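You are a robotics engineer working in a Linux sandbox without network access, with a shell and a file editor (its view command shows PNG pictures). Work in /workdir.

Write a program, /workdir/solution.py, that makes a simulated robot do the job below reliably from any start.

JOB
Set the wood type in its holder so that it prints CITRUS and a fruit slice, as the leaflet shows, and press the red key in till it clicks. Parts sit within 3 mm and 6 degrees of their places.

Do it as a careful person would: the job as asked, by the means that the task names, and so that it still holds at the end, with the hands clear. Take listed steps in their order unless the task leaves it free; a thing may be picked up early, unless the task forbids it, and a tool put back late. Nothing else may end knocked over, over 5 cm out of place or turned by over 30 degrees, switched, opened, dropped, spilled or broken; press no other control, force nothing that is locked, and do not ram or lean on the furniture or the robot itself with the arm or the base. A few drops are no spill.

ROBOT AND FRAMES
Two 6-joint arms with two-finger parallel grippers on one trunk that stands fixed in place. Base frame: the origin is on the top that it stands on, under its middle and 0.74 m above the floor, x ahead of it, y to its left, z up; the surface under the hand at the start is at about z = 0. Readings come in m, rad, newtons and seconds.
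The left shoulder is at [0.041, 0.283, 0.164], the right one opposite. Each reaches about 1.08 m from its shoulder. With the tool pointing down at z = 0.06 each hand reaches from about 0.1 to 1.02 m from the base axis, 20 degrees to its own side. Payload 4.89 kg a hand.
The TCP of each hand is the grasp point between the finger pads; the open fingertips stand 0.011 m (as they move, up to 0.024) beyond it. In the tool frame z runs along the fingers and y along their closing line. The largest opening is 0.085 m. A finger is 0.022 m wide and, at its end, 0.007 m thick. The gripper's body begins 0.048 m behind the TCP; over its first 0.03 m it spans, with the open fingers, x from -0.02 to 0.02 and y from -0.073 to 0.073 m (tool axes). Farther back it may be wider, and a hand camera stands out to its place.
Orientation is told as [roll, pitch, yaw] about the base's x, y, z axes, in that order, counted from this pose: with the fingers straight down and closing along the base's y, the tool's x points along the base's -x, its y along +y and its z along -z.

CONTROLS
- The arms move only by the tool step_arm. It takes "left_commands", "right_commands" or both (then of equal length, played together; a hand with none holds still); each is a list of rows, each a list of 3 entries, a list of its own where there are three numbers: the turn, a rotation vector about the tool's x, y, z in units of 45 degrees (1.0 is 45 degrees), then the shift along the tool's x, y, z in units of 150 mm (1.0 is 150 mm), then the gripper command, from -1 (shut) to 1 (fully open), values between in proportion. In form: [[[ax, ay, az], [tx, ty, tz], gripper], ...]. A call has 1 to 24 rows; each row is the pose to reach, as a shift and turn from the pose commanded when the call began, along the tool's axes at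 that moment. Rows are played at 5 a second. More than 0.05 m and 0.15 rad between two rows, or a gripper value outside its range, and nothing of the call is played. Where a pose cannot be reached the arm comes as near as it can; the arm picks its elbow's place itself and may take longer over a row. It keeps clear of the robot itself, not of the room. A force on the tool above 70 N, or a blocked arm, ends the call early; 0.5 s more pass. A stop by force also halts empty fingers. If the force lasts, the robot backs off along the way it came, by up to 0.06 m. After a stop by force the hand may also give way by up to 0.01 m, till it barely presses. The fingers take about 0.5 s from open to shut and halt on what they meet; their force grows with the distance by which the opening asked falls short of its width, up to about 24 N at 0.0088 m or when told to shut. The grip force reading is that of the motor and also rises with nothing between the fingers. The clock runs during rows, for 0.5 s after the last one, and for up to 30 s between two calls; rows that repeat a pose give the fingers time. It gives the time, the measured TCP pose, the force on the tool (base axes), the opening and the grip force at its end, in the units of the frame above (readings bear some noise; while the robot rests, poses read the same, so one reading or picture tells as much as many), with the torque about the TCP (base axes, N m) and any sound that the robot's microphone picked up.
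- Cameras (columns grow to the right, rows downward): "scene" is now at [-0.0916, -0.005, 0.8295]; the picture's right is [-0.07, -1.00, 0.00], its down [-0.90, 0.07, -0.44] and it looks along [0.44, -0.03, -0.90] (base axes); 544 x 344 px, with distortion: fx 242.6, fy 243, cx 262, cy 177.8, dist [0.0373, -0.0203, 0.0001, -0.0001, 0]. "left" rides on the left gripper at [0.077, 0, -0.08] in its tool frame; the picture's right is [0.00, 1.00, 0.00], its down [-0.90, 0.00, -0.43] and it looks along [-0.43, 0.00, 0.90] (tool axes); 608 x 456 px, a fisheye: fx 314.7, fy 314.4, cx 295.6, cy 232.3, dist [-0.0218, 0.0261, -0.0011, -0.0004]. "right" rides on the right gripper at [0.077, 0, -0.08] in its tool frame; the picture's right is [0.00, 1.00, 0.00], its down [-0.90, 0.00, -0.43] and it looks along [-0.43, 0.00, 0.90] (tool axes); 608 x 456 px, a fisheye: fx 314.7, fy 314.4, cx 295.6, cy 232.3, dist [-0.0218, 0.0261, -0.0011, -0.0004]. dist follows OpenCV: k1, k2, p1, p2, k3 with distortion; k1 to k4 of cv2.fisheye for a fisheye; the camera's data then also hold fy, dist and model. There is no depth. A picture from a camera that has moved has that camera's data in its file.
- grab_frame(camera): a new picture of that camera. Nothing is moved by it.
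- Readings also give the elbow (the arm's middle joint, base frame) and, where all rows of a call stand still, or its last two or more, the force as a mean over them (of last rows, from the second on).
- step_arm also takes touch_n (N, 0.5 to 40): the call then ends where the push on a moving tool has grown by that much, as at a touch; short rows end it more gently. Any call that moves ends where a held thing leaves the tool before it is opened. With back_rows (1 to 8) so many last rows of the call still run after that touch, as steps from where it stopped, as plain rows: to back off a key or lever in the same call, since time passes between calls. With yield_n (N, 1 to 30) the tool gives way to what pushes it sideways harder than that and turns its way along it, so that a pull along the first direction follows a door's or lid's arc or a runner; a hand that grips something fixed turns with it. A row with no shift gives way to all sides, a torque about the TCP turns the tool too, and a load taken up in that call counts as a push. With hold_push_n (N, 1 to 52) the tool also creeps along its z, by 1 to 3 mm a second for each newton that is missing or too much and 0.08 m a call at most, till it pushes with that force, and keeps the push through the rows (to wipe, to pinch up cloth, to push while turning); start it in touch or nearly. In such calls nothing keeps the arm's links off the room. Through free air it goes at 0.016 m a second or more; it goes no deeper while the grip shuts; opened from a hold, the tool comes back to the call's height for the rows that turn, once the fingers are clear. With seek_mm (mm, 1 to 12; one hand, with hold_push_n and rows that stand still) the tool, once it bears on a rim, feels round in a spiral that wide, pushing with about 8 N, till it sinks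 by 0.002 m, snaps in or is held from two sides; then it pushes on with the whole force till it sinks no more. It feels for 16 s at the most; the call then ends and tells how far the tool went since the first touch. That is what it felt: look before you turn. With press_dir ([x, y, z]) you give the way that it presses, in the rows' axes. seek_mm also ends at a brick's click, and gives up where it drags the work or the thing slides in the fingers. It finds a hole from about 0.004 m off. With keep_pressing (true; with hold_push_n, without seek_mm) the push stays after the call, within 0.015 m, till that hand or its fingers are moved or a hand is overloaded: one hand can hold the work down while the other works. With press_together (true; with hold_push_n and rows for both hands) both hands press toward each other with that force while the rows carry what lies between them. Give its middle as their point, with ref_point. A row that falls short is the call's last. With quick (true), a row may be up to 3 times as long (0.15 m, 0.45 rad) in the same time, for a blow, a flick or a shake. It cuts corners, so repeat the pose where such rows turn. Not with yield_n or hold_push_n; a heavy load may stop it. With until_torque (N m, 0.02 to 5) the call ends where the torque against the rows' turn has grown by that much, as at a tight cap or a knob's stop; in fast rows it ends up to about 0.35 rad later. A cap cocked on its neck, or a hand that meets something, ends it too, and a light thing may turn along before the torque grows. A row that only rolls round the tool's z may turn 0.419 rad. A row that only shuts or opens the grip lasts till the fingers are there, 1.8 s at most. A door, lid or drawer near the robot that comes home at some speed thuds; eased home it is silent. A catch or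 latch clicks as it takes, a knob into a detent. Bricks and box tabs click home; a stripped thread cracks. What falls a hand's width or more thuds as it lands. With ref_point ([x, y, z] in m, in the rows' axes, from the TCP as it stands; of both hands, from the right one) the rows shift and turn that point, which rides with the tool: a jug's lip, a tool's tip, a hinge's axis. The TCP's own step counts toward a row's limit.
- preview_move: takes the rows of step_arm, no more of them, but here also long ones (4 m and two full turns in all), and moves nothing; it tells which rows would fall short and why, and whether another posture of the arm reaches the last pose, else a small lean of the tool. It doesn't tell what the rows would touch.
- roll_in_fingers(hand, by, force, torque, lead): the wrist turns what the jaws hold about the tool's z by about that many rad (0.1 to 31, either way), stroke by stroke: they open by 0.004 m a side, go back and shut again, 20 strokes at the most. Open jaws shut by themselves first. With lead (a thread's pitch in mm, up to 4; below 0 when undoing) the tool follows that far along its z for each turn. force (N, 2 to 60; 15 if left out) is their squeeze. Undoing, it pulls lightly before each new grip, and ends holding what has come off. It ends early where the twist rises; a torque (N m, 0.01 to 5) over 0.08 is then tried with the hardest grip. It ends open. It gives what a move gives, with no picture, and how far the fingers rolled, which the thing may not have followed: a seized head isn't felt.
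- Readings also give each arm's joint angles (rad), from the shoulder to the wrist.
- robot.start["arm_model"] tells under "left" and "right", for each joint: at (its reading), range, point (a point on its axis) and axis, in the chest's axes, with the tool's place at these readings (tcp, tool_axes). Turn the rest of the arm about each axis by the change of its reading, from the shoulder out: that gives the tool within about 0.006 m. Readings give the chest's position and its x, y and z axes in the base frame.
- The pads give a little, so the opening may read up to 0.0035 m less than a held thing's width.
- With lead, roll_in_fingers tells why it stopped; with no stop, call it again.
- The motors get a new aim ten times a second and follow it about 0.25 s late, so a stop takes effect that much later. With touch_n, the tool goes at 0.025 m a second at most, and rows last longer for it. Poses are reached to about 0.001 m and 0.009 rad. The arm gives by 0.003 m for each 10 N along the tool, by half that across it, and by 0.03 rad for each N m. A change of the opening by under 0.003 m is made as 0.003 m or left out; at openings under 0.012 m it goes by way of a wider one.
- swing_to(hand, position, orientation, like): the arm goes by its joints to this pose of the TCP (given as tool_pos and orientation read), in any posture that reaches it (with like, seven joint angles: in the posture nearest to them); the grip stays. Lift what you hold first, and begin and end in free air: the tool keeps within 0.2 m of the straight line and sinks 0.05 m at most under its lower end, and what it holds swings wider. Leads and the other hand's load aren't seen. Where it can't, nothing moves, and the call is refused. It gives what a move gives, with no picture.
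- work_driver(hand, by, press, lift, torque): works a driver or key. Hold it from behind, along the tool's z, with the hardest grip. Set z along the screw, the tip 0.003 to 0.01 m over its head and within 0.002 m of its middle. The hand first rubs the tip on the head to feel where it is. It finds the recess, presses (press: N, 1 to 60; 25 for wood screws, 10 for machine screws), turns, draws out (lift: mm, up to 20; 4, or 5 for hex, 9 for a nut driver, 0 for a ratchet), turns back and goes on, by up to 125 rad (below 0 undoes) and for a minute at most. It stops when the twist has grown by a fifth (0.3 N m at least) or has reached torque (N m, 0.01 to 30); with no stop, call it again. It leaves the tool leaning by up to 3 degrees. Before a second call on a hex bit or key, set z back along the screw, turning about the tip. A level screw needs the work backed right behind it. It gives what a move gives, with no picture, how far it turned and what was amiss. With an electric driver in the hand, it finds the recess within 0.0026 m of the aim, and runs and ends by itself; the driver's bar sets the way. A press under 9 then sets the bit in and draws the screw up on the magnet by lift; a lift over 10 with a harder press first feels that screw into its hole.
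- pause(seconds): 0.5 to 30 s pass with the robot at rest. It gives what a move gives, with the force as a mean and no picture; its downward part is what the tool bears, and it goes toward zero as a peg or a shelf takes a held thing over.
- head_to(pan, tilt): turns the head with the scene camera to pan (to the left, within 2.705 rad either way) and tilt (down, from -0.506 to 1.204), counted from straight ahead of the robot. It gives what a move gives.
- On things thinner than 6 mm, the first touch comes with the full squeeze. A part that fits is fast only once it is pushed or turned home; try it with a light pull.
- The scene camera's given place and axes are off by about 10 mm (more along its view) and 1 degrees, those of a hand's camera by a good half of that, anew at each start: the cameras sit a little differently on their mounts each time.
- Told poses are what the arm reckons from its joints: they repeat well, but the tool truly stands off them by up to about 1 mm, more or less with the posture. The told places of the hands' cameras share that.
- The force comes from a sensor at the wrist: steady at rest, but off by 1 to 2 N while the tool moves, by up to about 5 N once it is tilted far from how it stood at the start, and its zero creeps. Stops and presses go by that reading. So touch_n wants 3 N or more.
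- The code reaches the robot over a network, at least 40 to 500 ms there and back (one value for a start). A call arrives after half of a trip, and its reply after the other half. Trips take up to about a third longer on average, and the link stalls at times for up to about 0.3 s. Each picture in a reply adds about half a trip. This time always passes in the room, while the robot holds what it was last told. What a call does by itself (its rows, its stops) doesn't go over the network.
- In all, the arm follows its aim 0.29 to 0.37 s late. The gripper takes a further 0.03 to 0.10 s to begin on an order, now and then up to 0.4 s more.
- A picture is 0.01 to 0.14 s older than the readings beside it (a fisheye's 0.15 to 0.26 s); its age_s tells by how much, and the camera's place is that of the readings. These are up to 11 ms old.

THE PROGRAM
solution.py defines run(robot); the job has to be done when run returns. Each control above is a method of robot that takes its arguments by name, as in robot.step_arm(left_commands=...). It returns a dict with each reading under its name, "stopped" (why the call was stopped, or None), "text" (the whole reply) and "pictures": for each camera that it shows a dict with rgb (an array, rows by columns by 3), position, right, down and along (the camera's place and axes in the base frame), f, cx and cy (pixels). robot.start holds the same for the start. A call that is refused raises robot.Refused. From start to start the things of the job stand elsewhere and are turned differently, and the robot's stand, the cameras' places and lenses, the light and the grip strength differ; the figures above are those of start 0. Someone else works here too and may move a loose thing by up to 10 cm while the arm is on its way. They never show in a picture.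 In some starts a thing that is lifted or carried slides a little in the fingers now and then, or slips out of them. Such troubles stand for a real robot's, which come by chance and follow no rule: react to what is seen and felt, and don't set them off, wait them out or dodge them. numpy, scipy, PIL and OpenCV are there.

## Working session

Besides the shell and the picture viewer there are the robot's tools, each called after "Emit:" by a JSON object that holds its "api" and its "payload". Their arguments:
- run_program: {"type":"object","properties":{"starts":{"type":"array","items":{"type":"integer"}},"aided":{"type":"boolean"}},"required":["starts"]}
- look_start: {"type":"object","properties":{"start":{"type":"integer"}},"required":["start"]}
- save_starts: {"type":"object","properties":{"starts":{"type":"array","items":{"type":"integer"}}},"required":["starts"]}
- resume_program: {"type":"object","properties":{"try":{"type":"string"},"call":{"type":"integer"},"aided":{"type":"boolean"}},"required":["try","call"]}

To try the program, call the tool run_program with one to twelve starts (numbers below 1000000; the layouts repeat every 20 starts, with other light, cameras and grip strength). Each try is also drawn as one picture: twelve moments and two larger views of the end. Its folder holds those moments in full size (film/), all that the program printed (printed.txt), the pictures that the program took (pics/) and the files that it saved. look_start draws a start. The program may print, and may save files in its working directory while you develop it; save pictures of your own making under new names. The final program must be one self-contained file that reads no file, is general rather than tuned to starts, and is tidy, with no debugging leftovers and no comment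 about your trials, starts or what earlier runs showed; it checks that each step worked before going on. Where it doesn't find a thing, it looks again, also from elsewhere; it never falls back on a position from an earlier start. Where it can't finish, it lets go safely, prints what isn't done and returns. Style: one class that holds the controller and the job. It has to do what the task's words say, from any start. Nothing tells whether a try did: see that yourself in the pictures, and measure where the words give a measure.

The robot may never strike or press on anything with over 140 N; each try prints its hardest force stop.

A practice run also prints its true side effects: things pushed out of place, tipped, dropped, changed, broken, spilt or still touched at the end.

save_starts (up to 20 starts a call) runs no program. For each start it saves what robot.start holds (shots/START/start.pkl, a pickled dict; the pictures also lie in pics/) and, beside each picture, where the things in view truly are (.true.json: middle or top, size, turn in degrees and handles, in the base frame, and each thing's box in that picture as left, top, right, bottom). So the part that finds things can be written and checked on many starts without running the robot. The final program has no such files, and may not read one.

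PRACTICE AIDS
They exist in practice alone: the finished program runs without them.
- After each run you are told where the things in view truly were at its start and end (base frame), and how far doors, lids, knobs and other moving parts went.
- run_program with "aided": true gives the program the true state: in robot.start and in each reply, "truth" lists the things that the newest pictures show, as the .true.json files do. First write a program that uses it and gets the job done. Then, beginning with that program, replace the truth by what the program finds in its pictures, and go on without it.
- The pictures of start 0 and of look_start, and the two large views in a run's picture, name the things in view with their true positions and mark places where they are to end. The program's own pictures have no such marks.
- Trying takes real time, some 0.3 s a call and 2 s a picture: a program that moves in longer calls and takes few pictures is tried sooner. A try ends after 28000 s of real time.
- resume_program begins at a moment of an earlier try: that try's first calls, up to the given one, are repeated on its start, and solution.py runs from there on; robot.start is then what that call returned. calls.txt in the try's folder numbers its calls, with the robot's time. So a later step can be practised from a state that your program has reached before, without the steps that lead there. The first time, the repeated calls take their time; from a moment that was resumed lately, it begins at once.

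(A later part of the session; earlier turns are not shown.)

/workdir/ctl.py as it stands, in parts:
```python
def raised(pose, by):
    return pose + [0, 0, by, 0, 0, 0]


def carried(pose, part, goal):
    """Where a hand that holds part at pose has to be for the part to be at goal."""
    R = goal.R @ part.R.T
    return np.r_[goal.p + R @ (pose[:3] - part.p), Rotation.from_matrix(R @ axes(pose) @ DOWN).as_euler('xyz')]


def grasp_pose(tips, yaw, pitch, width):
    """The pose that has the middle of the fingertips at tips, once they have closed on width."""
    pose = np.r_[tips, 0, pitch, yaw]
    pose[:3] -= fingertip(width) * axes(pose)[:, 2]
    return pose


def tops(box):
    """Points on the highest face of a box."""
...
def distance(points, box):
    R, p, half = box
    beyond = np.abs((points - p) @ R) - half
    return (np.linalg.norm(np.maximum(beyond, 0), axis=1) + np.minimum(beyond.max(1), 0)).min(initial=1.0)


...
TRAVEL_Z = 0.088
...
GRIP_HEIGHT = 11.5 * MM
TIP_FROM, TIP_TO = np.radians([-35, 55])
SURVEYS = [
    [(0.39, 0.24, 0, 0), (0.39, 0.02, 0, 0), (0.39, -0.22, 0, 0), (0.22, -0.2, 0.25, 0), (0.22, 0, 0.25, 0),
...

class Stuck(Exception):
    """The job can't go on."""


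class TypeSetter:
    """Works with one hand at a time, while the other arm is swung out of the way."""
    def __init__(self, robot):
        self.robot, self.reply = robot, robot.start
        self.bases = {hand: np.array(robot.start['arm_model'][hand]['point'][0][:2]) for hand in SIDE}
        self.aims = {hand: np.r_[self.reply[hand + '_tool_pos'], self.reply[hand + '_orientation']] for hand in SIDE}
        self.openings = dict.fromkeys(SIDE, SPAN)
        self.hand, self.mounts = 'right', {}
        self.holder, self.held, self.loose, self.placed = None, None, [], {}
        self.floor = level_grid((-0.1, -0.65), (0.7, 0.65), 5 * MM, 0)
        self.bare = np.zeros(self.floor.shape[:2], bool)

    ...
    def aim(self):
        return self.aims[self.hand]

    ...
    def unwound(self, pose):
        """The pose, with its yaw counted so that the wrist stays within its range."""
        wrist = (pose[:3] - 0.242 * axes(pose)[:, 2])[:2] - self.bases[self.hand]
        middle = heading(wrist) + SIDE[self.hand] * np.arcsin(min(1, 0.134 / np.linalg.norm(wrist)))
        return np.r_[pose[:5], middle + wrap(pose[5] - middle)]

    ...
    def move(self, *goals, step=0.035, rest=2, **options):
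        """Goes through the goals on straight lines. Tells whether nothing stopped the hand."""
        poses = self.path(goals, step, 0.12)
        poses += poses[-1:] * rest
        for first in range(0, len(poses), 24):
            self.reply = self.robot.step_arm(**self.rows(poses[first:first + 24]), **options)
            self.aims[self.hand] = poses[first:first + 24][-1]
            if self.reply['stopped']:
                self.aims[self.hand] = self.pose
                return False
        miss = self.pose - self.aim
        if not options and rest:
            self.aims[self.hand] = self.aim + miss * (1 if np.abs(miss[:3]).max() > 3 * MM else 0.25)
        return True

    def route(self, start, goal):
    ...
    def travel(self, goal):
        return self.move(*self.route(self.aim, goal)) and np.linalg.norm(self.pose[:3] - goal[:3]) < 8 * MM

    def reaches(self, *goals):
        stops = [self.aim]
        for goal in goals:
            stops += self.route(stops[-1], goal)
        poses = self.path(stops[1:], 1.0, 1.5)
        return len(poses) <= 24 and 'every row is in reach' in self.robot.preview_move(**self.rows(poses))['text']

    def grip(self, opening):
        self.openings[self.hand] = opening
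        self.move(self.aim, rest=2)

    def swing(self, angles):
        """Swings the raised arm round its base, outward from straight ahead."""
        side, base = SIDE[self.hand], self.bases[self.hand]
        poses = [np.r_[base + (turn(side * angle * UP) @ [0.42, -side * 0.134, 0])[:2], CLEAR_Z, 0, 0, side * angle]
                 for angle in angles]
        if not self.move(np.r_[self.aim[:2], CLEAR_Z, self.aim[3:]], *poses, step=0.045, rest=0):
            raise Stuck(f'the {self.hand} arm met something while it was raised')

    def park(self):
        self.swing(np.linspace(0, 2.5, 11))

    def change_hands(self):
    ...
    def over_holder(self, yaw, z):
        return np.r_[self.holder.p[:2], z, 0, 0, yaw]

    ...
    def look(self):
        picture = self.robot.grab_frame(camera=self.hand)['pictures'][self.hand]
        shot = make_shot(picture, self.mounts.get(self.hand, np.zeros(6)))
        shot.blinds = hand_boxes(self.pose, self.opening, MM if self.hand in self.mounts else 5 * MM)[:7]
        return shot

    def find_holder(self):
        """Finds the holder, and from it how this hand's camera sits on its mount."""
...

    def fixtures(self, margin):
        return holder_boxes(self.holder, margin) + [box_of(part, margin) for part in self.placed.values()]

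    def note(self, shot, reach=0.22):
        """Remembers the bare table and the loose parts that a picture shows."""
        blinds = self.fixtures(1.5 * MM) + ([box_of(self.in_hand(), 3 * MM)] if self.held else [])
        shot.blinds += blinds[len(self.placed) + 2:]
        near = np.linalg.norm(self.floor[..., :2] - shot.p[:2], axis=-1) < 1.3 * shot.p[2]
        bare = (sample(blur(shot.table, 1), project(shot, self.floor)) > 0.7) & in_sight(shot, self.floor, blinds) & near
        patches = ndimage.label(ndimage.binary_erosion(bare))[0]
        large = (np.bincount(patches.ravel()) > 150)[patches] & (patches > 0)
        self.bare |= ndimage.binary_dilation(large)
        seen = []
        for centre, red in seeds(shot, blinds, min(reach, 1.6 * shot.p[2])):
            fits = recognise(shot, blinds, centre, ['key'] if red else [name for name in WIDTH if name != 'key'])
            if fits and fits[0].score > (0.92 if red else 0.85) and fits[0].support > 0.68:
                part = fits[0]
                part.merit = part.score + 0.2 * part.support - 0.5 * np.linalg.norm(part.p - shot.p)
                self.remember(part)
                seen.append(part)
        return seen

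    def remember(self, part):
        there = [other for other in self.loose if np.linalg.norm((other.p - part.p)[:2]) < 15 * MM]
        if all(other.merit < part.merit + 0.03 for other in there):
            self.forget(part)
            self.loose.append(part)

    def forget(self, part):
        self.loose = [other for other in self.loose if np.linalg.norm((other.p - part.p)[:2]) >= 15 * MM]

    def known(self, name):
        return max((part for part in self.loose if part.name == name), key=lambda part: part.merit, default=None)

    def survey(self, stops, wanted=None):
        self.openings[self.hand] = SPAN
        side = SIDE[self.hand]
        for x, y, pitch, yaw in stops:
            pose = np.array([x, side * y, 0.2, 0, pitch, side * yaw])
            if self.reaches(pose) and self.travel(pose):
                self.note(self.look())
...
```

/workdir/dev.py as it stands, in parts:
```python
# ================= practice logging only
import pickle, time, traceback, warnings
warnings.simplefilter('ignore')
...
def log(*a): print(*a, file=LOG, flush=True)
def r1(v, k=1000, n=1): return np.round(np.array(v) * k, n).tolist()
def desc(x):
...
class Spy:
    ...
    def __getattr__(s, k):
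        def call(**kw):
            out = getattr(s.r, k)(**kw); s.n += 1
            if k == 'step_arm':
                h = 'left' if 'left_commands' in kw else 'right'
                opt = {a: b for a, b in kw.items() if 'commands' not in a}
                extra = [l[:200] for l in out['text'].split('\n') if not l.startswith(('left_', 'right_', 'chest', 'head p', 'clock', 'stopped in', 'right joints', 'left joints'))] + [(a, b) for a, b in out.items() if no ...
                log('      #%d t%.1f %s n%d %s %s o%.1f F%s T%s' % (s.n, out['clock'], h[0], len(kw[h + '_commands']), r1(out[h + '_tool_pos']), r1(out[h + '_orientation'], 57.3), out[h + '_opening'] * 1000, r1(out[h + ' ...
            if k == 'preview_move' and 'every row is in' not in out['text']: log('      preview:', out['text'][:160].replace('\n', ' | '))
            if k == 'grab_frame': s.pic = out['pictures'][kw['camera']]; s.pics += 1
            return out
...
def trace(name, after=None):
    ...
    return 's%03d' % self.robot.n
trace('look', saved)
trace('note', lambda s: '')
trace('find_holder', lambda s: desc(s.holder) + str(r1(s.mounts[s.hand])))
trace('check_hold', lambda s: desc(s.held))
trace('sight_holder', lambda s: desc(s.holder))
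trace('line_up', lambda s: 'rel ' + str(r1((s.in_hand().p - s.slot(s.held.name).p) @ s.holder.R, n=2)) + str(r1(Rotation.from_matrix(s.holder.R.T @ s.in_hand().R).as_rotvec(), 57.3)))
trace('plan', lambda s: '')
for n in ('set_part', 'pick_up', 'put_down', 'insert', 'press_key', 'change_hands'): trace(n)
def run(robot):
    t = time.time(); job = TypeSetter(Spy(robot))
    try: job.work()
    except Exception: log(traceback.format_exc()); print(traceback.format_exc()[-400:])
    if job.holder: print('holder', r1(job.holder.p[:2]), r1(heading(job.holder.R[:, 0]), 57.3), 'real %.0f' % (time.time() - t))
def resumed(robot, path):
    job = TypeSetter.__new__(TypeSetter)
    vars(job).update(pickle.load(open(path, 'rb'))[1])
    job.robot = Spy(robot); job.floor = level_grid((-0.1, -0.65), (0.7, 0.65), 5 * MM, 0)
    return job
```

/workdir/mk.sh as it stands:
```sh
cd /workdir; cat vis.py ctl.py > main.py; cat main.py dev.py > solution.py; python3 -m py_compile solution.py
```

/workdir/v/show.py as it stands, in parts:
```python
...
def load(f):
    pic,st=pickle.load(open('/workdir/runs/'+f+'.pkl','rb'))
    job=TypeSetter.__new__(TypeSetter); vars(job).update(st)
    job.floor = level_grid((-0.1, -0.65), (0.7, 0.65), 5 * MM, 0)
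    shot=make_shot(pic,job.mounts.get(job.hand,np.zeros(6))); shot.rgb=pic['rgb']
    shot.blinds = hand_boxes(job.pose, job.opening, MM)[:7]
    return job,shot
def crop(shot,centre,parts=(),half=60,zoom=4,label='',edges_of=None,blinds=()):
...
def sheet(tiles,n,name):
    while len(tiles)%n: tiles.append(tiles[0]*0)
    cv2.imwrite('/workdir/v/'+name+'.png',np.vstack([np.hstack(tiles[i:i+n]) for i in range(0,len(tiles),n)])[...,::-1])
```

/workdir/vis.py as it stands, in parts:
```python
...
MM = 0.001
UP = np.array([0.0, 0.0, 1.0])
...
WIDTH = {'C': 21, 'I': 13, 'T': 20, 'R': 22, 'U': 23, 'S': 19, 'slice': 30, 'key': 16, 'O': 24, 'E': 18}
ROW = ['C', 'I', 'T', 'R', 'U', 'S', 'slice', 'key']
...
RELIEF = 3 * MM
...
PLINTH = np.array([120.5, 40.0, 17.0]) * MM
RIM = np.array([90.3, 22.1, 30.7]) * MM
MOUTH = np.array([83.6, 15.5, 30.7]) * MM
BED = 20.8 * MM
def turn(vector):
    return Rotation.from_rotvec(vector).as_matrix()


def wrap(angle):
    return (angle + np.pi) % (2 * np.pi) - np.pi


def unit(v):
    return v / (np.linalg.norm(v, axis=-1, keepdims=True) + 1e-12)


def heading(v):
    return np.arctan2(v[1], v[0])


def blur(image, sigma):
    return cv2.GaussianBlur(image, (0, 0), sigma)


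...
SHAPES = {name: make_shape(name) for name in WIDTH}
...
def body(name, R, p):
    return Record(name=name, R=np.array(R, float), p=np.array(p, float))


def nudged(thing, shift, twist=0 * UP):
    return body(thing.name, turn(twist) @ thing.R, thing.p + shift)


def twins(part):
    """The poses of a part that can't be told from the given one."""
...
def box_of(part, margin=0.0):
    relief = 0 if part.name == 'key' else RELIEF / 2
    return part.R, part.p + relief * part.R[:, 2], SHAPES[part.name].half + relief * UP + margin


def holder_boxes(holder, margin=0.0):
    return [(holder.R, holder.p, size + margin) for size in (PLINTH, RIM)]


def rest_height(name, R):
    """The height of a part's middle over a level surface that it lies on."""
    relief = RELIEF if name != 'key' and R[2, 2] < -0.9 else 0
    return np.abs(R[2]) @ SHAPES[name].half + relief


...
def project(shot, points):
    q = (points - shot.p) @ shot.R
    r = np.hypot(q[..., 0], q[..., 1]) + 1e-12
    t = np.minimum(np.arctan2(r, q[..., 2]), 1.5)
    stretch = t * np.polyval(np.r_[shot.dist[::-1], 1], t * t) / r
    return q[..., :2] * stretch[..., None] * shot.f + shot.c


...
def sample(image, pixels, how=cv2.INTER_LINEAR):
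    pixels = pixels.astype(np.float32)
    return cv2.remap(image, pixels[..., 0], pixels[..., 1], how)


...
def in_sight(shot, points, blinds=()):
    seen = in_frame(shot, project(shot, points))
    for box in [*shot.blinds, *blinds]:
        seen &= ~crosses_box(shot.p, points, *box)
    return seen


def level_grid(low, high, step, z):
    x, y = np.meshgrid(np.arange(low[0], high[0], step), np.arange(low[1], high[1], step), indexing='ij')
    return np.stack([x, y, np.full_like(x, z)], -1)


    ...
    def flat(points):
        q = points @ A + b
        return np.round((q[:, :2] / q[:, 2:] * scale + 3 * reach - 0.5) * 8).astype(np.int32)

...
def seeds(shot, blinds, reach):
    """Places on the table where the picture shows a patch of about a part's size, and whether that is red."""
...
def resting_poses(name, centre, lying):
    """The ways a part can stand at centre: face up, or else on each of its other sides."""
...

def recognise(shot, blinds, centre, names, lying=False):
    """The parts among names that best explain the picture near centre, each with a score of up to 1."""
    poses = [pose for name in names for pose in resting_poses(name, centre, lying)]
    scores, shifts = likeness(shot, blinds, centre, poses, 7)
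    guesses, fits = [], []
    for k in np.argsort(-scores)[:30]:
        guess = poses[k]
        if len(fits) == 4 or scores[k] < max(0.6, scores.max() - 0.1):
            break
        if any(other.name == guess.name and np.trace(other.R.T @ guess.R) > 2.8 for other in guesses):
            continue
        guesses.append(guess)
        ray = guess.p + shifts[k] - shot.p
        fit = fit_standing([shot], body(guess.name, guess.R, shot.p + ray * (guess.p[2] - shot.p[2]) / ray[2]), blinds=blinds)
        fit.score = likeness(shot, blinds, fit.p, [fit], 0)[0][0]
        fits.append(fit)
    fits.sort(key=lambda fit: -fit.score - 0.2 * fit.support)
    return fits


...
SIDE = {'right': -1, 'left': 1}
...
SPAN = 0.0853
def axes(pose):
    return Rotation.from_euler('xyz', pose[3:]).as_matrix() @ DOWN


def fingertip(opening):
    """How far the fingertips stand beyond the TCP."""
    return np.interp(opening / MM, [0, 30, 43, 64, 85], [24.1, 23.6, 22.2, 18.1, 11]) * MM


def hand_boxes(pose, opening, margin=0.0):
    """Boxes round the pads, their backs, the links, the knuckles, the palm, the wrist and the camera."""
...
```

```bash
cd /workdir && python3 - <<'E'
s=open('ctl.py').read()
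head=s[:s.index("    def fixtures(self, margin):")]
head=head.replace("""        self.holder, self.held, self.loose, self.placed = None, None, [], {}
""","""        self.holder, self.held, self.loose, self.placed = None, None, [], []
        self.last_seen, self.fallen = {}, set()
        self.key_top, self.clicked = None, False
""")
head=head.replace("""            self.aims[self.hand] = poses[first:first + 24][-1]
""","""            self.aims[self.hand] = poses[first:first + 24][-1]
            self.clicked |= any(sound in str(self.reply.get('heard')) for sound in ('snap', 'click'))
""")
head=head.replace("""        if not options and rest:
            self.aims[self.hand] = self.aim + miss * (1 if np.abs(miss[:3]).max() > 3 * MM else 0.25)
        return True
""","""        if rest and np.abs(miss[:3]).max() > 3 * MM:
            self.aims[self.hand] = self.pose
        elif rest and not options:
            self.aims[self.hand] = self.aim + miss / 4
        return True

    def rise(self):
        for _ in range(3):
            if self.pose[2] < TRAVEL_Z - 3 * MM:
                self.move(np.r_[self.aim[:2], TRAVEL_Z, self.aim[3:]], step=0.015)
""")
tail='''    def fixtures(self, margin):
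        return holder_boxes(self.holder, margin) + [box_of(self.slot(name), margin) for name in self.placed]

    def note(self, shot, reach=0.22):
        """Remembers the bare table and the loose parts that a picture shows."""
        if self.held:
            shot.blinds.append(box_of(self.in_hand(), 3 * MM))
        blinds = self.fixtures(1.5 * MM)
        near = np.linalg.norm(self.floor[..., :2] - shot.p[:2], axis=-1) < 1.3 * shot.p[2]
        bare = (sample(blur(shot.table, 1), project(shot, self.floor)) > 0.7) & in_sight(shot, self.floor, blinds) & near
        patches = ndimage.label(ndimage.binary_erosion(bare))[0]
        large = (np.bincount(patches.ravel()) > 150)[patches] & (patches > 0)
        self.bare |= ndimage.binary_dilation(large)
        self.loose = [part for part in self.loose if not large[self.cells_near(part.p, 8 * MM)].all()]
        seen = []
        for centre, red in seeds(shot, blinds, min(reach, 1.6 * shot.p[2])):
            names = [name for name in WIDTH if (name == 'key') == red and name not in self.placed]
            fits = recognise(shot, blinds, centre, names, self.fallen) if names else []
            if fits and fits[0].score > (0.92 if red else 0.85) and fits[0].support > 0.68:
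                part = fits[0]
                part.merit = part.score + 0.2 * part.support - 0.5 * np.linalg.norm(part.p - shot.p)
                self.remember(part)
                seen.append(part)
        return seen

    def cells_near(self, point, reach):
        return np.linalg.norm(self.floor[..., :2] - point[:2], axis=-1) < reach

    def remember(self, part):
        there = [other for other in self.loose if np.linalg.norm((other.p - part.p)[:2]) < 15 * MM]
        if all(other.merit < part.merit + 0.03 for other in there):
            self.forget(part)
            self.loose.append(part)

    def forget(self, part):
        self.loose = [other for other in self.loose if np.linalg.norm((other.p - part.p)[:2]) >= 15 * MM]

    def known(self, name):
        return max((part for part in self.loose if part.name == name), key=lambda part: part.merit, default=None)

    def survey(self, stops, wanted=None):
        """Looks at the table from each stop, or until the wanted part is seen."""
        self.openings[self.hand] = SPAN
        for pose in stops:
            if self.reaches(pose) and self.travel(pose):
                self.note(self.look())
            if self.known(wanted):
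                break
        self.travel(self.over_holder(0, 0.2))

    def stops(self, table):
        side = SIDE[self.hand]
        return [np.array([x, side * y, 0.2, 0, pitch, side * yaw]) for x, y, pitch, yaw in table]

    def locate(self, name):
        for attempt in range(3):
            if not self.known(name):
                if attempt == 2:
                    self.change_hands()
                stops = self.stops(SECOND_SURVEY + (FIRST_SURVEY if attempt or name in self.last_seen else []))
                near = self.last_seen.get(name, self.aim)[:2]
                self.survey(sorted(stops, key=lambda pose: np.linalg.norm(pose[:2] - [0.05, 0] - near)), name)
        if not self.known(name):
            raise Stuck(f'the {name} was not found')
        self.last_seen[name] = self.known(name).p
        return self.known(name)

    def in_hand(self):
        R = axes(self.pose)
        return body(self.held.name, R @ self.held.R, self.pose[:3] + R @ self.held.p)

    def hold(self, part):
        R = axes(self.pose)
        self.held = body(part.name, R.T @ part.R, R.T @ (part.p - self.pose[:3]))

    def holds(self):
        """Tells whether the part is still between the pads."""
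        if self.held and self.reply['stopped']:
            self.grip(0)
        if self.held and self.opening < 8 * MM:
            self.fallen.add(self.held.name)
            self.last_seen[self.held.name] = self.pose[:3]
            self.held = None
        return self.held is not None

    def check_hold(self, shot):
        """Follows the held part if it has slid between the pads. Tells whether it was made out."""
        R, part = axes(self.pose), self.in_hand()
        edges_of = part_edges if part.name == 'key' or part.R[2, 2] < 0.5 else sign_edges

        def fit(start, spread, reaches):
            return align([shot], lambda x: nudged(start, R @ x[:3], R @ x[3:]), spread, edges_of, reaches)

        support = fit(part, [0.3 * MM] * 3 + [0.005] * 3, (2, 1.5))[2]
        if support < 0.75:
            starts = [nudged(part, R @ [x * MM, 0, z * MM], pitch * R[:, 1])
                      for x, z, pitch in itertools.product((0, -4, 4), (0, 4), (0, -0.3, 0.3))]
            slid, _, better = max((fit(start, [3 * MM, 0.5 * MM, 3 * MM, 0.01, 0.15, 0.01], (6, 4, 2, 1.5))
                                   for start in starts), key=lambda result: result[2])
            if better > support + 0.15:
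                self.hold(slid)
                support = better
        return support > 0.55

    def is_set(self, shot, name):
        """Whether the picture shows a part seated at its place in the holder."""
        slot = self.slot(name)
        blinds = [box_of(self.slot(other)) for other in self.placed if other != name] + holder_boxes(self.holder)
        _, x, support = align([shot], lambda x: nudged(slot, slot.R @ [x[0], x[1], 0], x[2] * UP), [3 * MM, MM, 0.03],
                              block_edges if name == 'key' else sign_edges, (5, 3, 1.5), blinds if name == 'key' else ())
        return support > 0.65 and (np.abs(x) < [2.5 * MM, 1.5 * MM, 0.06]).all()

    # ------------------------------------------------------------ planning

    def obstacles(self, without=None):
        """Points on the tops of all things. Whatever isn't known to be low is taken to rise as a leaflet does."""
        known = self.bare.copy()
        for thing, half in [(self.holder, PLINTH)] + [(part, SHAPES[part.name].half + RELIEF) for part in self.loose]:
            known |= (np.abs((self.floor + thing.p[2] * UP - thing.p) @ thing.R) < half + 15 * MM).all(-1)
        inward = ndimage.distance_transform_edt(~known) * 5 * MM
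        strange = (inward > 0) & (inward < 0.1) & (self.floor[..., 0] > 0.14)
        heights = np.minimum(2.75 * inward[strange], np.where(self.floor[strange][:, 0] > 0.36, 0.27, 0.03))
        others = [box_of(part) for part in self.loose if without is None or np.linalg.norm(part.p - without.p) > 15 * MM]
        return np.concatenate([self.floor[strange] + heights[:, None] * UP] + [tops(box) for box in self.fixtures(0) + others])

    @staticmethod
    def room(points, pose, opening):
        """By how much the hand keeps more than its due distance from the points."""
        points = points[np.linalg.norm(points[:, :2] - pose[:2], axis=1) < 0.14 + 0.25 * abs(pose[4])]
        return min(distance(points, box) - due * MM
                   for box, due in zip(hand_boxes(pose, opening), (0.6, 0.6, 0.6, 0.6, 4, 4, 8, 8, 8, 10)))

    def slot(self, name):
        """A part's place in the holder, where the row starts at the right wall."""
        before = sum(WIDTH[other] + 0.2 for other in ROW[:ROW.index(name)])
        x = MOUTH[0] - (0.3 + before + WIDTH[name] / 2) * MM
        return body(name, self.holder.R, self.holder.p + self.holder.R @ [x, 0, BED + SHAPES[name].half[2]])

    def grasps(self, part):
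        """The ways to take a part: to set it, to tip it a quarter turn toward face up, or only to move it."""
        poses = twins(part)
        if part.name == 'key' and self.key_top is not None:
            poses = [twin for twin in poses if twin.R[:, 2] @ self.key_top > -0.5]
        for twin, k, sign in itertools.product(poses, range(3), (-1, 1)):
            if abs(twin.R[2, k]) > 0.2:
                continue
            _, middle, half = box_of(twin)
            width, yaw = 2 * half[k], heading(sign * twin.R[:, k]) - np.pi / 2
            ahead = turn(yaw * UP)[:, 0]
            depth = rest_height(twin.name, twin.R)
            foot = np.r_[middle[:2], twin.p[2] - depth]
            overhang = max(0, 13 * MM - np.abs(ahead @ twin.R) @ half)
            ways = []
            if twin.R[2, 2] > 0.9 and k == 1:
                ways.append(('set', 0, foot + GRIP_HEIGHT * UP - overhang * twin.R[:, 0], 0))
            if k < 2 and (twin.R[:, 2] @ ahead < -0.9 or twin.R[2, 2] < -0.9):
                depths = depth, rest_height(twin.name, turn(np.pi / 2 * np.cross(UP, ahead)) @ twin.R)
                need = 2.5 * MM + 11 * MM * np.abs(np.sin([TIP_FROM, TIP_TO])) - depths
                ways.append(('tip', 1, twin.p + need[0] * UP - need[1] * ahead, TIP_FROM))
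            for pitch, shift in ((0, 0), (0, 1), (0, -1), (0.3, 0), (-0.3, 0), (0.6, 0)) if twin is poses[0] else ():
                height = max(depth - 3 * MM, 3 * MM + 11 * MM * abs(np.sin(pitch)), GRIP_HEIGHT * (foot[2] > BED - 2 * MM))
                ways.append(('move', 2 + 2 * abs(pitch) + 0.3 * abs(shift), foot + height * UP + shift * overhang * ahead, pitch))
            for use, cost, tips, pitch in ways:
                yield Record(use=use, cost=cost, part=twin, width=width,
                             pose=self.unwound(grasp_pose(tips, yaw, pitch, width)))

    def next_turn(self, use, part, pose):
        """How a part that the hand holds at pose is best laid down, so that it is easy to take again."""
        side = SIDE[self.hand]
        yaw = -side * np.pi / 2
        R = turn((yaw - pose[5]) * UP) @ part.R
        if use == 'tip':
            R = turn(np.pi / 2 * np.array([side, 0, 0])) @ R
        elif abs(part.R[2, 2]) < 0.9:
            R = turn((-yaw - heading(part.R[:, 2])) * UP) @ part.R
        elif part.R[2, 2] > 0 and abs(pose[4]) > 0.1:
            R = turn(wrap(yaw * np.sign(pose[4]) - pose[5]) * UP) @ part.R
        return R

    def free_spot(self, part, pose, R, points):
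        """A free place on the table, within reach, for a part that the hand holds at pose and lays down turned to R."""
        places = level_grid((0.14, -0.2), (0.4, 0.201), 0.02, rest_height(part.name, R)).reshape(-1, 3)
        tried = 0
        for place in places[np.argsort(np.linalg.norm(places[:, :2] - [0.32, 0], axis=1))]:
            if tried == 8 or np.linalg.norm(points[:, :2] - place[:2], axis=1).min() < 0.038:
                continue
            goal = body(part.name, R, place)
            poses = [carried(pose, part, goal)]
            if R[2, 2] < 0.9:
                poses += [grasp_pose(place, -SIDE[self.hand] * np.pi / 2, pitch, 0.03) for pitch in (TIP_FROM, TIP_TO)]
            if min(self.room(points, other, 0.044) for other in poses) > 3 * MM:
                tried += 1
                if self.reaches(pose, poses[0]):
                    return goal
        return None

    def plan(self, part):
        """The best grasp that this hand has room and reach for, with the part's next place."""
        points, grasps = self.obstacles(part), []
        for grasp in self.grasps(part):
            for spare in (14, 10, 7, 4.5) if self.room(points, grasp.pose, grasp.width) > 0 else ():
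                grasp.opening = grasp.width + spare * MM
                room = self.room(points, grasp.pose, grasp.opening)
                if room > 0:
                    grasp.cost += 0.05 * abs(grasp.pose[5] - self.aim[5]) + (12 / spare) ** 2 / 3 - 50 * min(room, 0.005)
                    grasps.append(grasp)
                    break
        for grasp in sorted(grasps, key=lambda grasp: grasp.cost):
            if grasp.use == 'set':
                grasp.goal = self.slot(part.name)
                if self.reaches(grasp.pose, carried(grasp.pose, grasp.part, grasp.goal)):
                    return grasp
            elif self.reaches(grasp.pose):
                R = self.next_turn(grasp.use, grasp.part, grasp.pose)
                grasp.goal = self.free_spot(grasp.part, grasp.pose, R, points)
                if grasp.goal:
                    return grasp
        return None

    # ------------------------------------------------------------ handling

    def approach(self, name):
        """Hovers over a part where it was seen a moment ago, and gives the grasp to take it with."""
        changed = False
        for _ in range(10):
            part = self.locate(name)
            grasp = self.plan(part)
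            if grasp:
                self.openings[self.hand] = grasp.opening
                self.travel(np.r_[grasp.pose[:2], TRAVEL_Z, grasp.pose[3:]])
                self.forget(part)
                seen = [other for other in self.note(self.look(), 0.15) if other.name == name]
                for twin in (twin for other in seen for twin in twins(other)):
                    if np.linalg.norm(twin.p - grasp.part.p) < 5 * MM and np.trace(twin.R.T @ grasp.part.R) > 2.99:
                        grasp.pose, grasp.part = self.unwound(carried(grasp.pose, grasp.part, twin)), twin
                        return grasp
            elif np.linalg.norm(self.aim[:2] - self.holder.p[:2]) > 0.01:
                self.travel(self.over_holder(0, TRAVEL_Z))
            elif not changed:
                self.change_hands()
                changed = True
            else:
                break
        raise Stuck(f'neither hand can get at the {name}')

    def pick_up(self, grasp):
        top = tops(box_of(grasp.part))[:, 2].max()
        tips = grasp.pose[2] - fingertip(grasp.opening) * np.cos(grasp.pose[4]) - 11 * MM * abs(np.sin(grasp.pose[4]))
        above = raised(grasp.pose, top + 5 * MM - tips)
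        if self.move(above, step=0.02, rest=1) and self.move(grasp.pose, step=0.005, rest=1, touch_n=5):
            self.grip(0)
            if -4.5 * MM < self.opening - grasp.width < 1.5 * MM:
                self.forget(grasp.part)
                self.hold(grasp.part)
                self.held.p[1] = 0
                self.rise()
                return self.holds()
            self.grip(max(grasp.opening, self.opening + 5 * MM))
        self.rise()
        return False

    def let_go(self, opening):
        self.grip(opening)
        self.held = None
        self.rise()

    def above(self, goal):
        """The hand's pose that has the held part at goal, without leaning the fingers sideways."""
        pose = self.unwound(carried(self.pose, self.in_hand(), goal))
        pose[3] = 0
        return pose

    def carry(self, goal):
        """Brings the held part over goal and looks at it. Gives the picture, unless the part was lost."""
        hover = self.above(goal)
        for _ in range(2):
            if self.holds() and self.travel(np.r_[hover[:2], TRAVEL_Z, hover[3:]]):
                break
        return self.look() if self.holds() else None

    def put_down(self, goal):
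        for _ in range(3):
            shot = self.carry(goal)
            if shot is None:
                return
            self.check_hold(shot)
            self.note(shot, 0.15)
            points = self.obstacles()
            if np.linalg.norm(points[:, :2] - goal.p[:2], axis=1).min() > 0.03:
                break
            goal = self.free_spot(self.in_hand(), self.aim, goal.R, points) or goal
        if self.move(self.above(nudged(goal, 12 * MM * UP)), step=0.02, rest=0):
            self.move(self.above(nudged(goal, -4 * MM * UP)), step=0.002, touch_n=3)
        if self.holds():
            goal.merit = 0
            self.loose.append(goal)
            if goal.name == 'key' and self.key_top is not None:
                self.key_top = goal.R[:, 2]
            self.let_go(self.opening + 14 * MM)

    def set_aside(self):
        """Lays the held part on the table, to take it afresh."""
        self.rise()
        if self.holds():
            part = self.in_hand()
            R = self.next_turn('move', body(part.name, levelled(part.R), part.p), self.aim * [1, 1, 1, 0, 0, 1])
            goal = self.free_spot(part, self.aim, R, self.obstacles())
            if goal is None:
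                raise Stuck(f'there is no free place for the {part.name}')
            self.put_down(goal)

    def insert(self, name):
        """Lowers the held part into the holder a little to the left of its place, and slides it up to the row."""
        slot, along = self.slot(name), self.holder.R[:, 0]
        entry = nudged(slot, -(0.6 if name == 'key' else 3) * MM * along)
        shot = self.carry(entry)
        if shot is None or not self.check_hold(shot):
            return False
        pose = self.above(slot)
        tips = pose[:3] + fingertip(self.opening) * axes(pose)[:, 2]
        if abs(pose[4]) > 0.1 or tips[2] < RIM[2] - MM or (tips - slot.p) @ along > WIDTH[name] * MM / 2 - 11 * MM:
            return False

        def height():
            return self.in_hand().p[2] - slot.p[2]

        if self.move(self.above(nudged(entry, 26 * MM * UP)), step=0.01, rest=1):
            self.move(self.above(entry), step=0.0025, rest=1, touch_n=8)
        if self.holds() and 7 * MM < height() < 13 * MM:
            self.move(self.aim, rest=1, hold_push_n=8, seek_mm=3)
        if not self.holds() or height() > 7 * MM:
            return False
        if name != 'key':
            self.move(self.aim + np.r_[(slot.p - self.in_hand().p) @ along * along, 0, 0, MM * 0][:6], step=0.002, touch_n=6)
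        self.move(raised(self.aim, -max(height(), 0) - 3 * MM), step=0.002, touch_n=8 if name == 'key' else 4)
        if name == 'key' and height() < 1.2 * MM and not self.clicked:
            self.hold(body(name, self.in_hand().R @ turn([0, np.pi, 0]), self.in_hand().p))
            self.key_top = -UP
            return False
        self.let_go(0.04)
        return True

    def press_key(self):
        """Presses the key with the shut fingers, harder each time, until it clicks."""
        self.grip(0)
        tips = self.slot('key').p + 10 * MM * UP - 4.5 * MM * self.holder.R[:, 0]
        pose = grasp_pose(tips, self.aim[5], 0, 0)
        self.move(raised(pose, 12 * MM), step=0.02, rest=1)
        self.move(raised(pose, -2 * MM), step=0.002, touch_n=4)
        for force in (12, 24, 36, 50):
            if not self.clicked:
                self.move(self.aim, rest=8, hold_push_n=force)
        self.rise()

    def set_part(self, name):
        for _ in range(14):
            grasp = self.approach(name)
            self.clicked = False
            if not self.pick_up(grasp):
                continue
            if grasp.use != 'set':
                self.put_down(grasp.goal)
            elif not self.insert(name):
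                self.set_aside()
            else:
                if name == 'key' and not self.clicked:
                    self.press_key()
                if self.is_set(self.look(), name) and (name != 'key' or self.clicked):
                    self.placed.append(name)
                    return
                raise Stuck(f'the {name} is not seated')
        raise Stuck(f'the {name} could not be set')

    def work(self):
        for self.hand in ('left', 'right'):
            self.swing([0])
        self.hand = 'left'
        self.park()
        self.hand = 'right'
        self.find_holder()
        self.survey(self.stops(FIRST_SURVEY))
        for name in ROW:
            self.set_part(name)
        self.openings[self.hand] = SPAN
        self.travel(self.over_holder(0, 0.1))
        shot = self.look()
        amiss = [name for name in ROW if not self.is_set(shot, name)]
        if amiss:
            raise Stuck(f'not seen in place: {", ".join(amiss)}')

    def finish(self):
        """Lays down what is still held, and takes the hand away."""
        if self.held:
            self.set_aside()
        self.move(np.r_[self.aim[:2], max(self.aim[2], 0.22), self.aim[3:]])


def run(robot):
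    job = TypeSetter(robot)
    try:
        job.work()
    except (Stuck, robot.Refused) as trouble:
        print(f'Not done: {trouble}. Still to set: {", ".join(ROW[len(job.placed):]) or "nothing"}.')
    job.finish()
'''
tail=tail.replace("np.r_[(slot.p - self.in_hand().p) @ along * along, 0, 0, MM * 0][:6]","np.r_[(slot.p - self.in_hand().p) @ along * along, 0, 0, 0]")
head=head.replace(head[head.index("SURVEYS = ["):head.index("\n\nclass Stuck")],'''FIRST_SURVEY = [(0.39, 0.24, 0, 0), (0.39, 0.02, 0, 0), (0.39, -0.22, 0, 0), (0.22, -0.2, 0.25, 0), (0.22, 0, 0.25, 0),
                (0.24, 0.19, 0.25, 0)]
SECOND_SURVEY = [(0.35, 0.32, 0, -0.6), (0.38, 0.13, 0, 0), (0.38, -0.1, 0, 0), (0.36, -0.28, 0, 0.6),
                 (0.2, -0.22, 0.3, 1.2), (0.16, -0.06, 0.3, 0.5), (0.2, 0.1, 0.3, -1.0)]
''')
open('ctl.py','w').write(head+tail)

v=open('vis.py').read()
v=v.replace('''def recognise(shot, blinds, centre, names, lying=False):
    """The parts among names that best explain the picture near centre, each with a score of up to 1."""
    poses = [pose for name in names for pose in resting_poses(name, centre, lying)]''','''def recognise(shot, blinds, centre, names, fallen=()):
    """The parts among names that best explain the picture near centre, each with a score of up to 1."""
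    poses = [pose for name in names for pose in resting_poses(name, centre, name in fallen)]''')
v=v.replace('''def rest_height(name, R):''','''def levelled(R):
    """The nearest turn in which a box lies flat."""
    k = np.abs(R[2]).argmax()
    axis = np.cross(R[:, k] * np.sign(R[2, k]), UP)
    return turn(unit(axis) * np.arcsin(np.linalg.norm(axis))) @ R


def rest_height(name, R):''')
open('vis.py','w').write(v)

d=open('dev.py').read()
a=d.index("trace('look', saved)"); b=d.index("def resumed")
d=d[:a]+'''trace('look', saved)
trace('note', lambda s: '')
trace('find_holder', lambda s: desc(s.holder) + str(r1(s.mounts[s.hand])))
trace('check_hold', lambda s: desc(s.held))
trace('plan', lambda s: '')
for n in ('set_part', 'pick_up', 'put_down', 'insert', 'press_key', 'change_hands', 'set_aside', 'is_set'): trace(n)
_align = align
def align(shots, place, spread, edges_of, reaches, blinds=()):
    out = _align(shots, place, spread, edges_of, reaches, blinds)
    if sys._getframe(1).f_code.co_name == 'is_set' or (sys._getframe(1).f_code.co_name == 'fit' and len(reaches) == 2): log('    align', r1(out[1]), round(out[2], 2))
    return out
_run = run
def run(robot):
    spy = Spy(robot)
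    try: _run(spy)
    except Exception: log(traceback.format_exc()); print(traceback.format_exc()[-300:])
'''+d[b:]
d=d.replace("import pickle, time,","import sys, pickle, time,")
d=d.replace("(out['stopped'] or '')[:95].replace('the force on the tool changed by as much as was asked', 'TOUCH').split('; the com')[0]","(out['stopped'] or '').replace('the force on the tool changed by as much as was asked', 'TOUCH').split('; the com')[0][:150]")
d=d.replace("""extra = [l[:200] for l in out['text'].split('\\n') if not l.startswith(('left_', 'right_', 'chest', 'head p', 'clock', 'stopped in', 'right joints', 'left joints'))] + [""","extra = [")
open('dev.py','w').write(d)
E
sh mk.sh; cat dev.py | head -30; cat > v/a4.py <<'E'
from show import *
for s in ('010_start0/s055','010_start0/s192','010_start0/s227','010_start0/s238','018_start0/s018','018_start0/s003','017_start0/s018'):
    job,shot=load(s); job.placed=list(job.placed)
    print(s,[(n,bool(job.is_set(shot,n))) for n in ROW])
E
cd v; python3 a4.py
```

```text
# ================= practice logging only
import sys, pickle, time, traceback, warnings
warnings.simplefilter('ignore')
LOG = open('log.txt', 'w')
def log(*a): print(*a, file=LOG, flush=True)
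def r1(v, k=1000, n=1): return np.round(np.array(v) * k, n).tolist()
def desc(x):
    if isinstance(x, Record) and hasattr(x, 'use'):
        return '%s %s pose %s %s open %.0f' % (x.use, desc(x.part), r1(x.pose[:3]), r1(x.pose[3:], 57.3, 0), x.opening * 1000)
    if isinstance(x, Record) and hasattr(x, 'name'):
        return '%s@%s/%s' % (x.name, r1(x.p), r1(Rotation.from_matrix(x.R).as_euler('xyz'), 57.3)) + ''.join(' %s%.2f' % (k[:2], getattr(x, k)) for k in ('score', 'support') if hasattr(x, k))
    if isinstance(x, Record): return 'shot'
    if isinstance(x, np.ndarray): return str(r1(x[:3]) + r1(x[3:], 57.3, 0))
    if isinstance(x, list): return '[' + '; '.join(map(desc, x)) + ']'
    return str(x)
class Spy:
    def __init__(s, robot): s.r = robot; s.start = robot.start; s.Refused = robot.Refused; s.n = 0; s.pics = 0
    def __getattr__(s, k):
        def call(**kw):
            out = getattr(s.r, k)(**kw); s.n += 1
            if k == 'step_arm':
                h = 'left' if 'left_commands' in kw else 'right'
                opt = {a: b for a, b in kw.items() if 'commands' not in a}
                extra = [(a, b) for a, b in out.items() if not a.startswith(('left_', 'right_', 'chest', 'head p', 'clock', 'stopped', 'text', 'pictures', 'truth', 'right joints', 'left joints'))]
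                log('      #%d t%.1f %s n%d %s %s o%.1f F%s T%s' % (s.n, out['clock'], h[0], len(kw[h + '_commands']), r1(out[h + '_tool_pos']), r1(out[h + '_orientation'], 57.3), out[h + '_opening'] * 1000, r1(out[h + '_wrist_force'], 1), r1(out[h + '_wrist_torque'], 1, 2)), opt or '', (out['stopped'] or '').replace('the force on the tool changed by as much as was asked', 'TOUCH').split('; the com')[0][:150], extra or '')
            if k == 'preview_move' and 'every row is in' not in out['text']: log('      preview:', out['text'][:160].replace('\n', ' | '))
            if k == 'grab_frame': s.pic = out['pictures'][kw['camera']]; s.pics += 1
            return out
010_start0/s055 [('C', True), ('I', False), ('T', False), ('R', False), ('U', False), ('S', False), ('slice', False), ('key', False)]
010_start0/s192 [('C', True), ('I', True), ('T', True), ('R', True), ('U', True), ('S', True), ('slice', True), ('key', False)]
010_start0/s227 [('C', False), ('I', False), ('T', False), ('R', True), ('U', True), ('S', True), ('slice', True), ('key', True)]
010_start0/s238 [('C', True), ('I', True), ('T', True), ('R', True), ('U', True), ('S', True), ('slice', True), ('key', True)]
018_start0/s018 [('C', True), ('I', True), ('T', True), ('R', True), ('U', True), ('S', True), ('slice', True), ('key', False)]
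018_start0/s003 [('C', True), ('I', True), ('T', True), ('R', True), ('U', True), ('S', True), ('slice', True), ('key', False)]
017_start0/s018 [('C', True), ('I', True), ('T', True), ('R', True), ('U', True), ('S', True), ('slice', True), ('key', False)]
```

```bash
cd /workdir/v && cat > a5.py <<'E'
from show import *
T=[]
for s in ('010_start0/s238','018_start0/s018','010_start0/s227'):
    job,shot=load(s); job.placed=list(job.placed); slot=job.slot('key')
    blinds = [box_of(job.slot(o)) for o in ROW[:-1]] + holder_boxes(job.holder)
    f,x,su=align([shot], lambda x: nudged(slot, slot.R @ [x[0], x[1], 0], x[2] * UP), [3 * MM, MM, 0.03],block_edges,(5,3,1.5),blinds)
    print(x,su)
    T.append(crop(shot,slot.p,[f],half=40,zoom=6,label=s,blinds=blinds))
sheet(T,3,'a1')
E
python3 a5.py
```

```text
[9.19721852e-05 4.52823125e-04 5.98079113e-03] 0.8
[-0.00107849 -0.00028902 -0.00143844] 0.5268817204301075
[ 0.00038135  0.00010402 -0.00146965] 0.8703703703703703
```

View /workdir/v/a1.png

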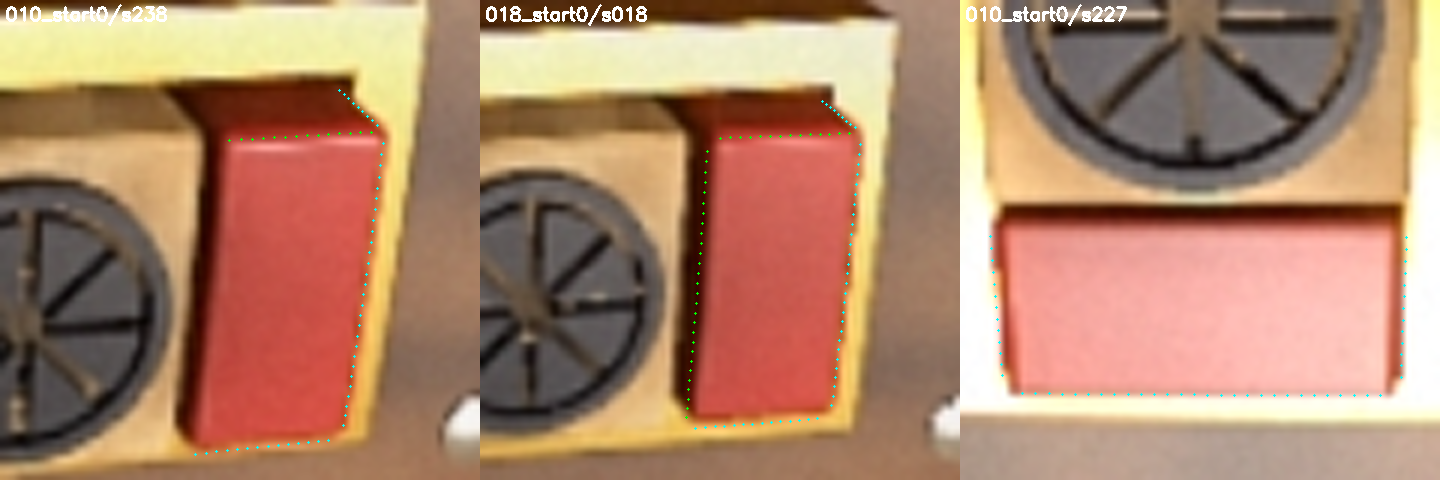

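```bash
cd /workdir && python3 - <<'E'
s=open('ctl.py').read()
a=s.index("    def is_set(self, shot, name):"); b=s.index("    # ------------------------------------------------------------ planning")
s=s[:a]+'''    def is_set(self, shot, name):
        """Whether the picture shows a block seated at its place in the holder."""
        slot = self.slot(name)
        _, x, support = align([shot], lambda x: nudged(slot, slot.R @ [x[0], x[1], 0], x[2] * UP), [3 * MM, MM, 0.03],
                              sign_edges, (5, 3, 1.5))
        return support > 0.65 and (np.abs(x) < [2.5 * MM, 1.5 * MM, 0.06]).all()

'''+s[b:]
s=s.replace("if self.is_set(self.look(), name) and (name != 'key' or self.clicked):","if self.clicked if name == 'key' else self.is_set(self.look(), name):")
s=s.replace("for name in ROW if not self.is_set","for name in ROW[:-1] if not self.is_set")
open('ctl.py','w').write(s)
d=open('dev.py').read()
d=d.replace("""    except Exception: log(traceback.format_exc()); print(traceback.format_exc()[-300:])
""","""    except Exception: log(traceback.format_exc()); print(traceback.format_exc()[-300:])
    log('END')
""")
open('dev.py','w').write(d)
E
sh mk.sh
```

```text
(no output)
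```

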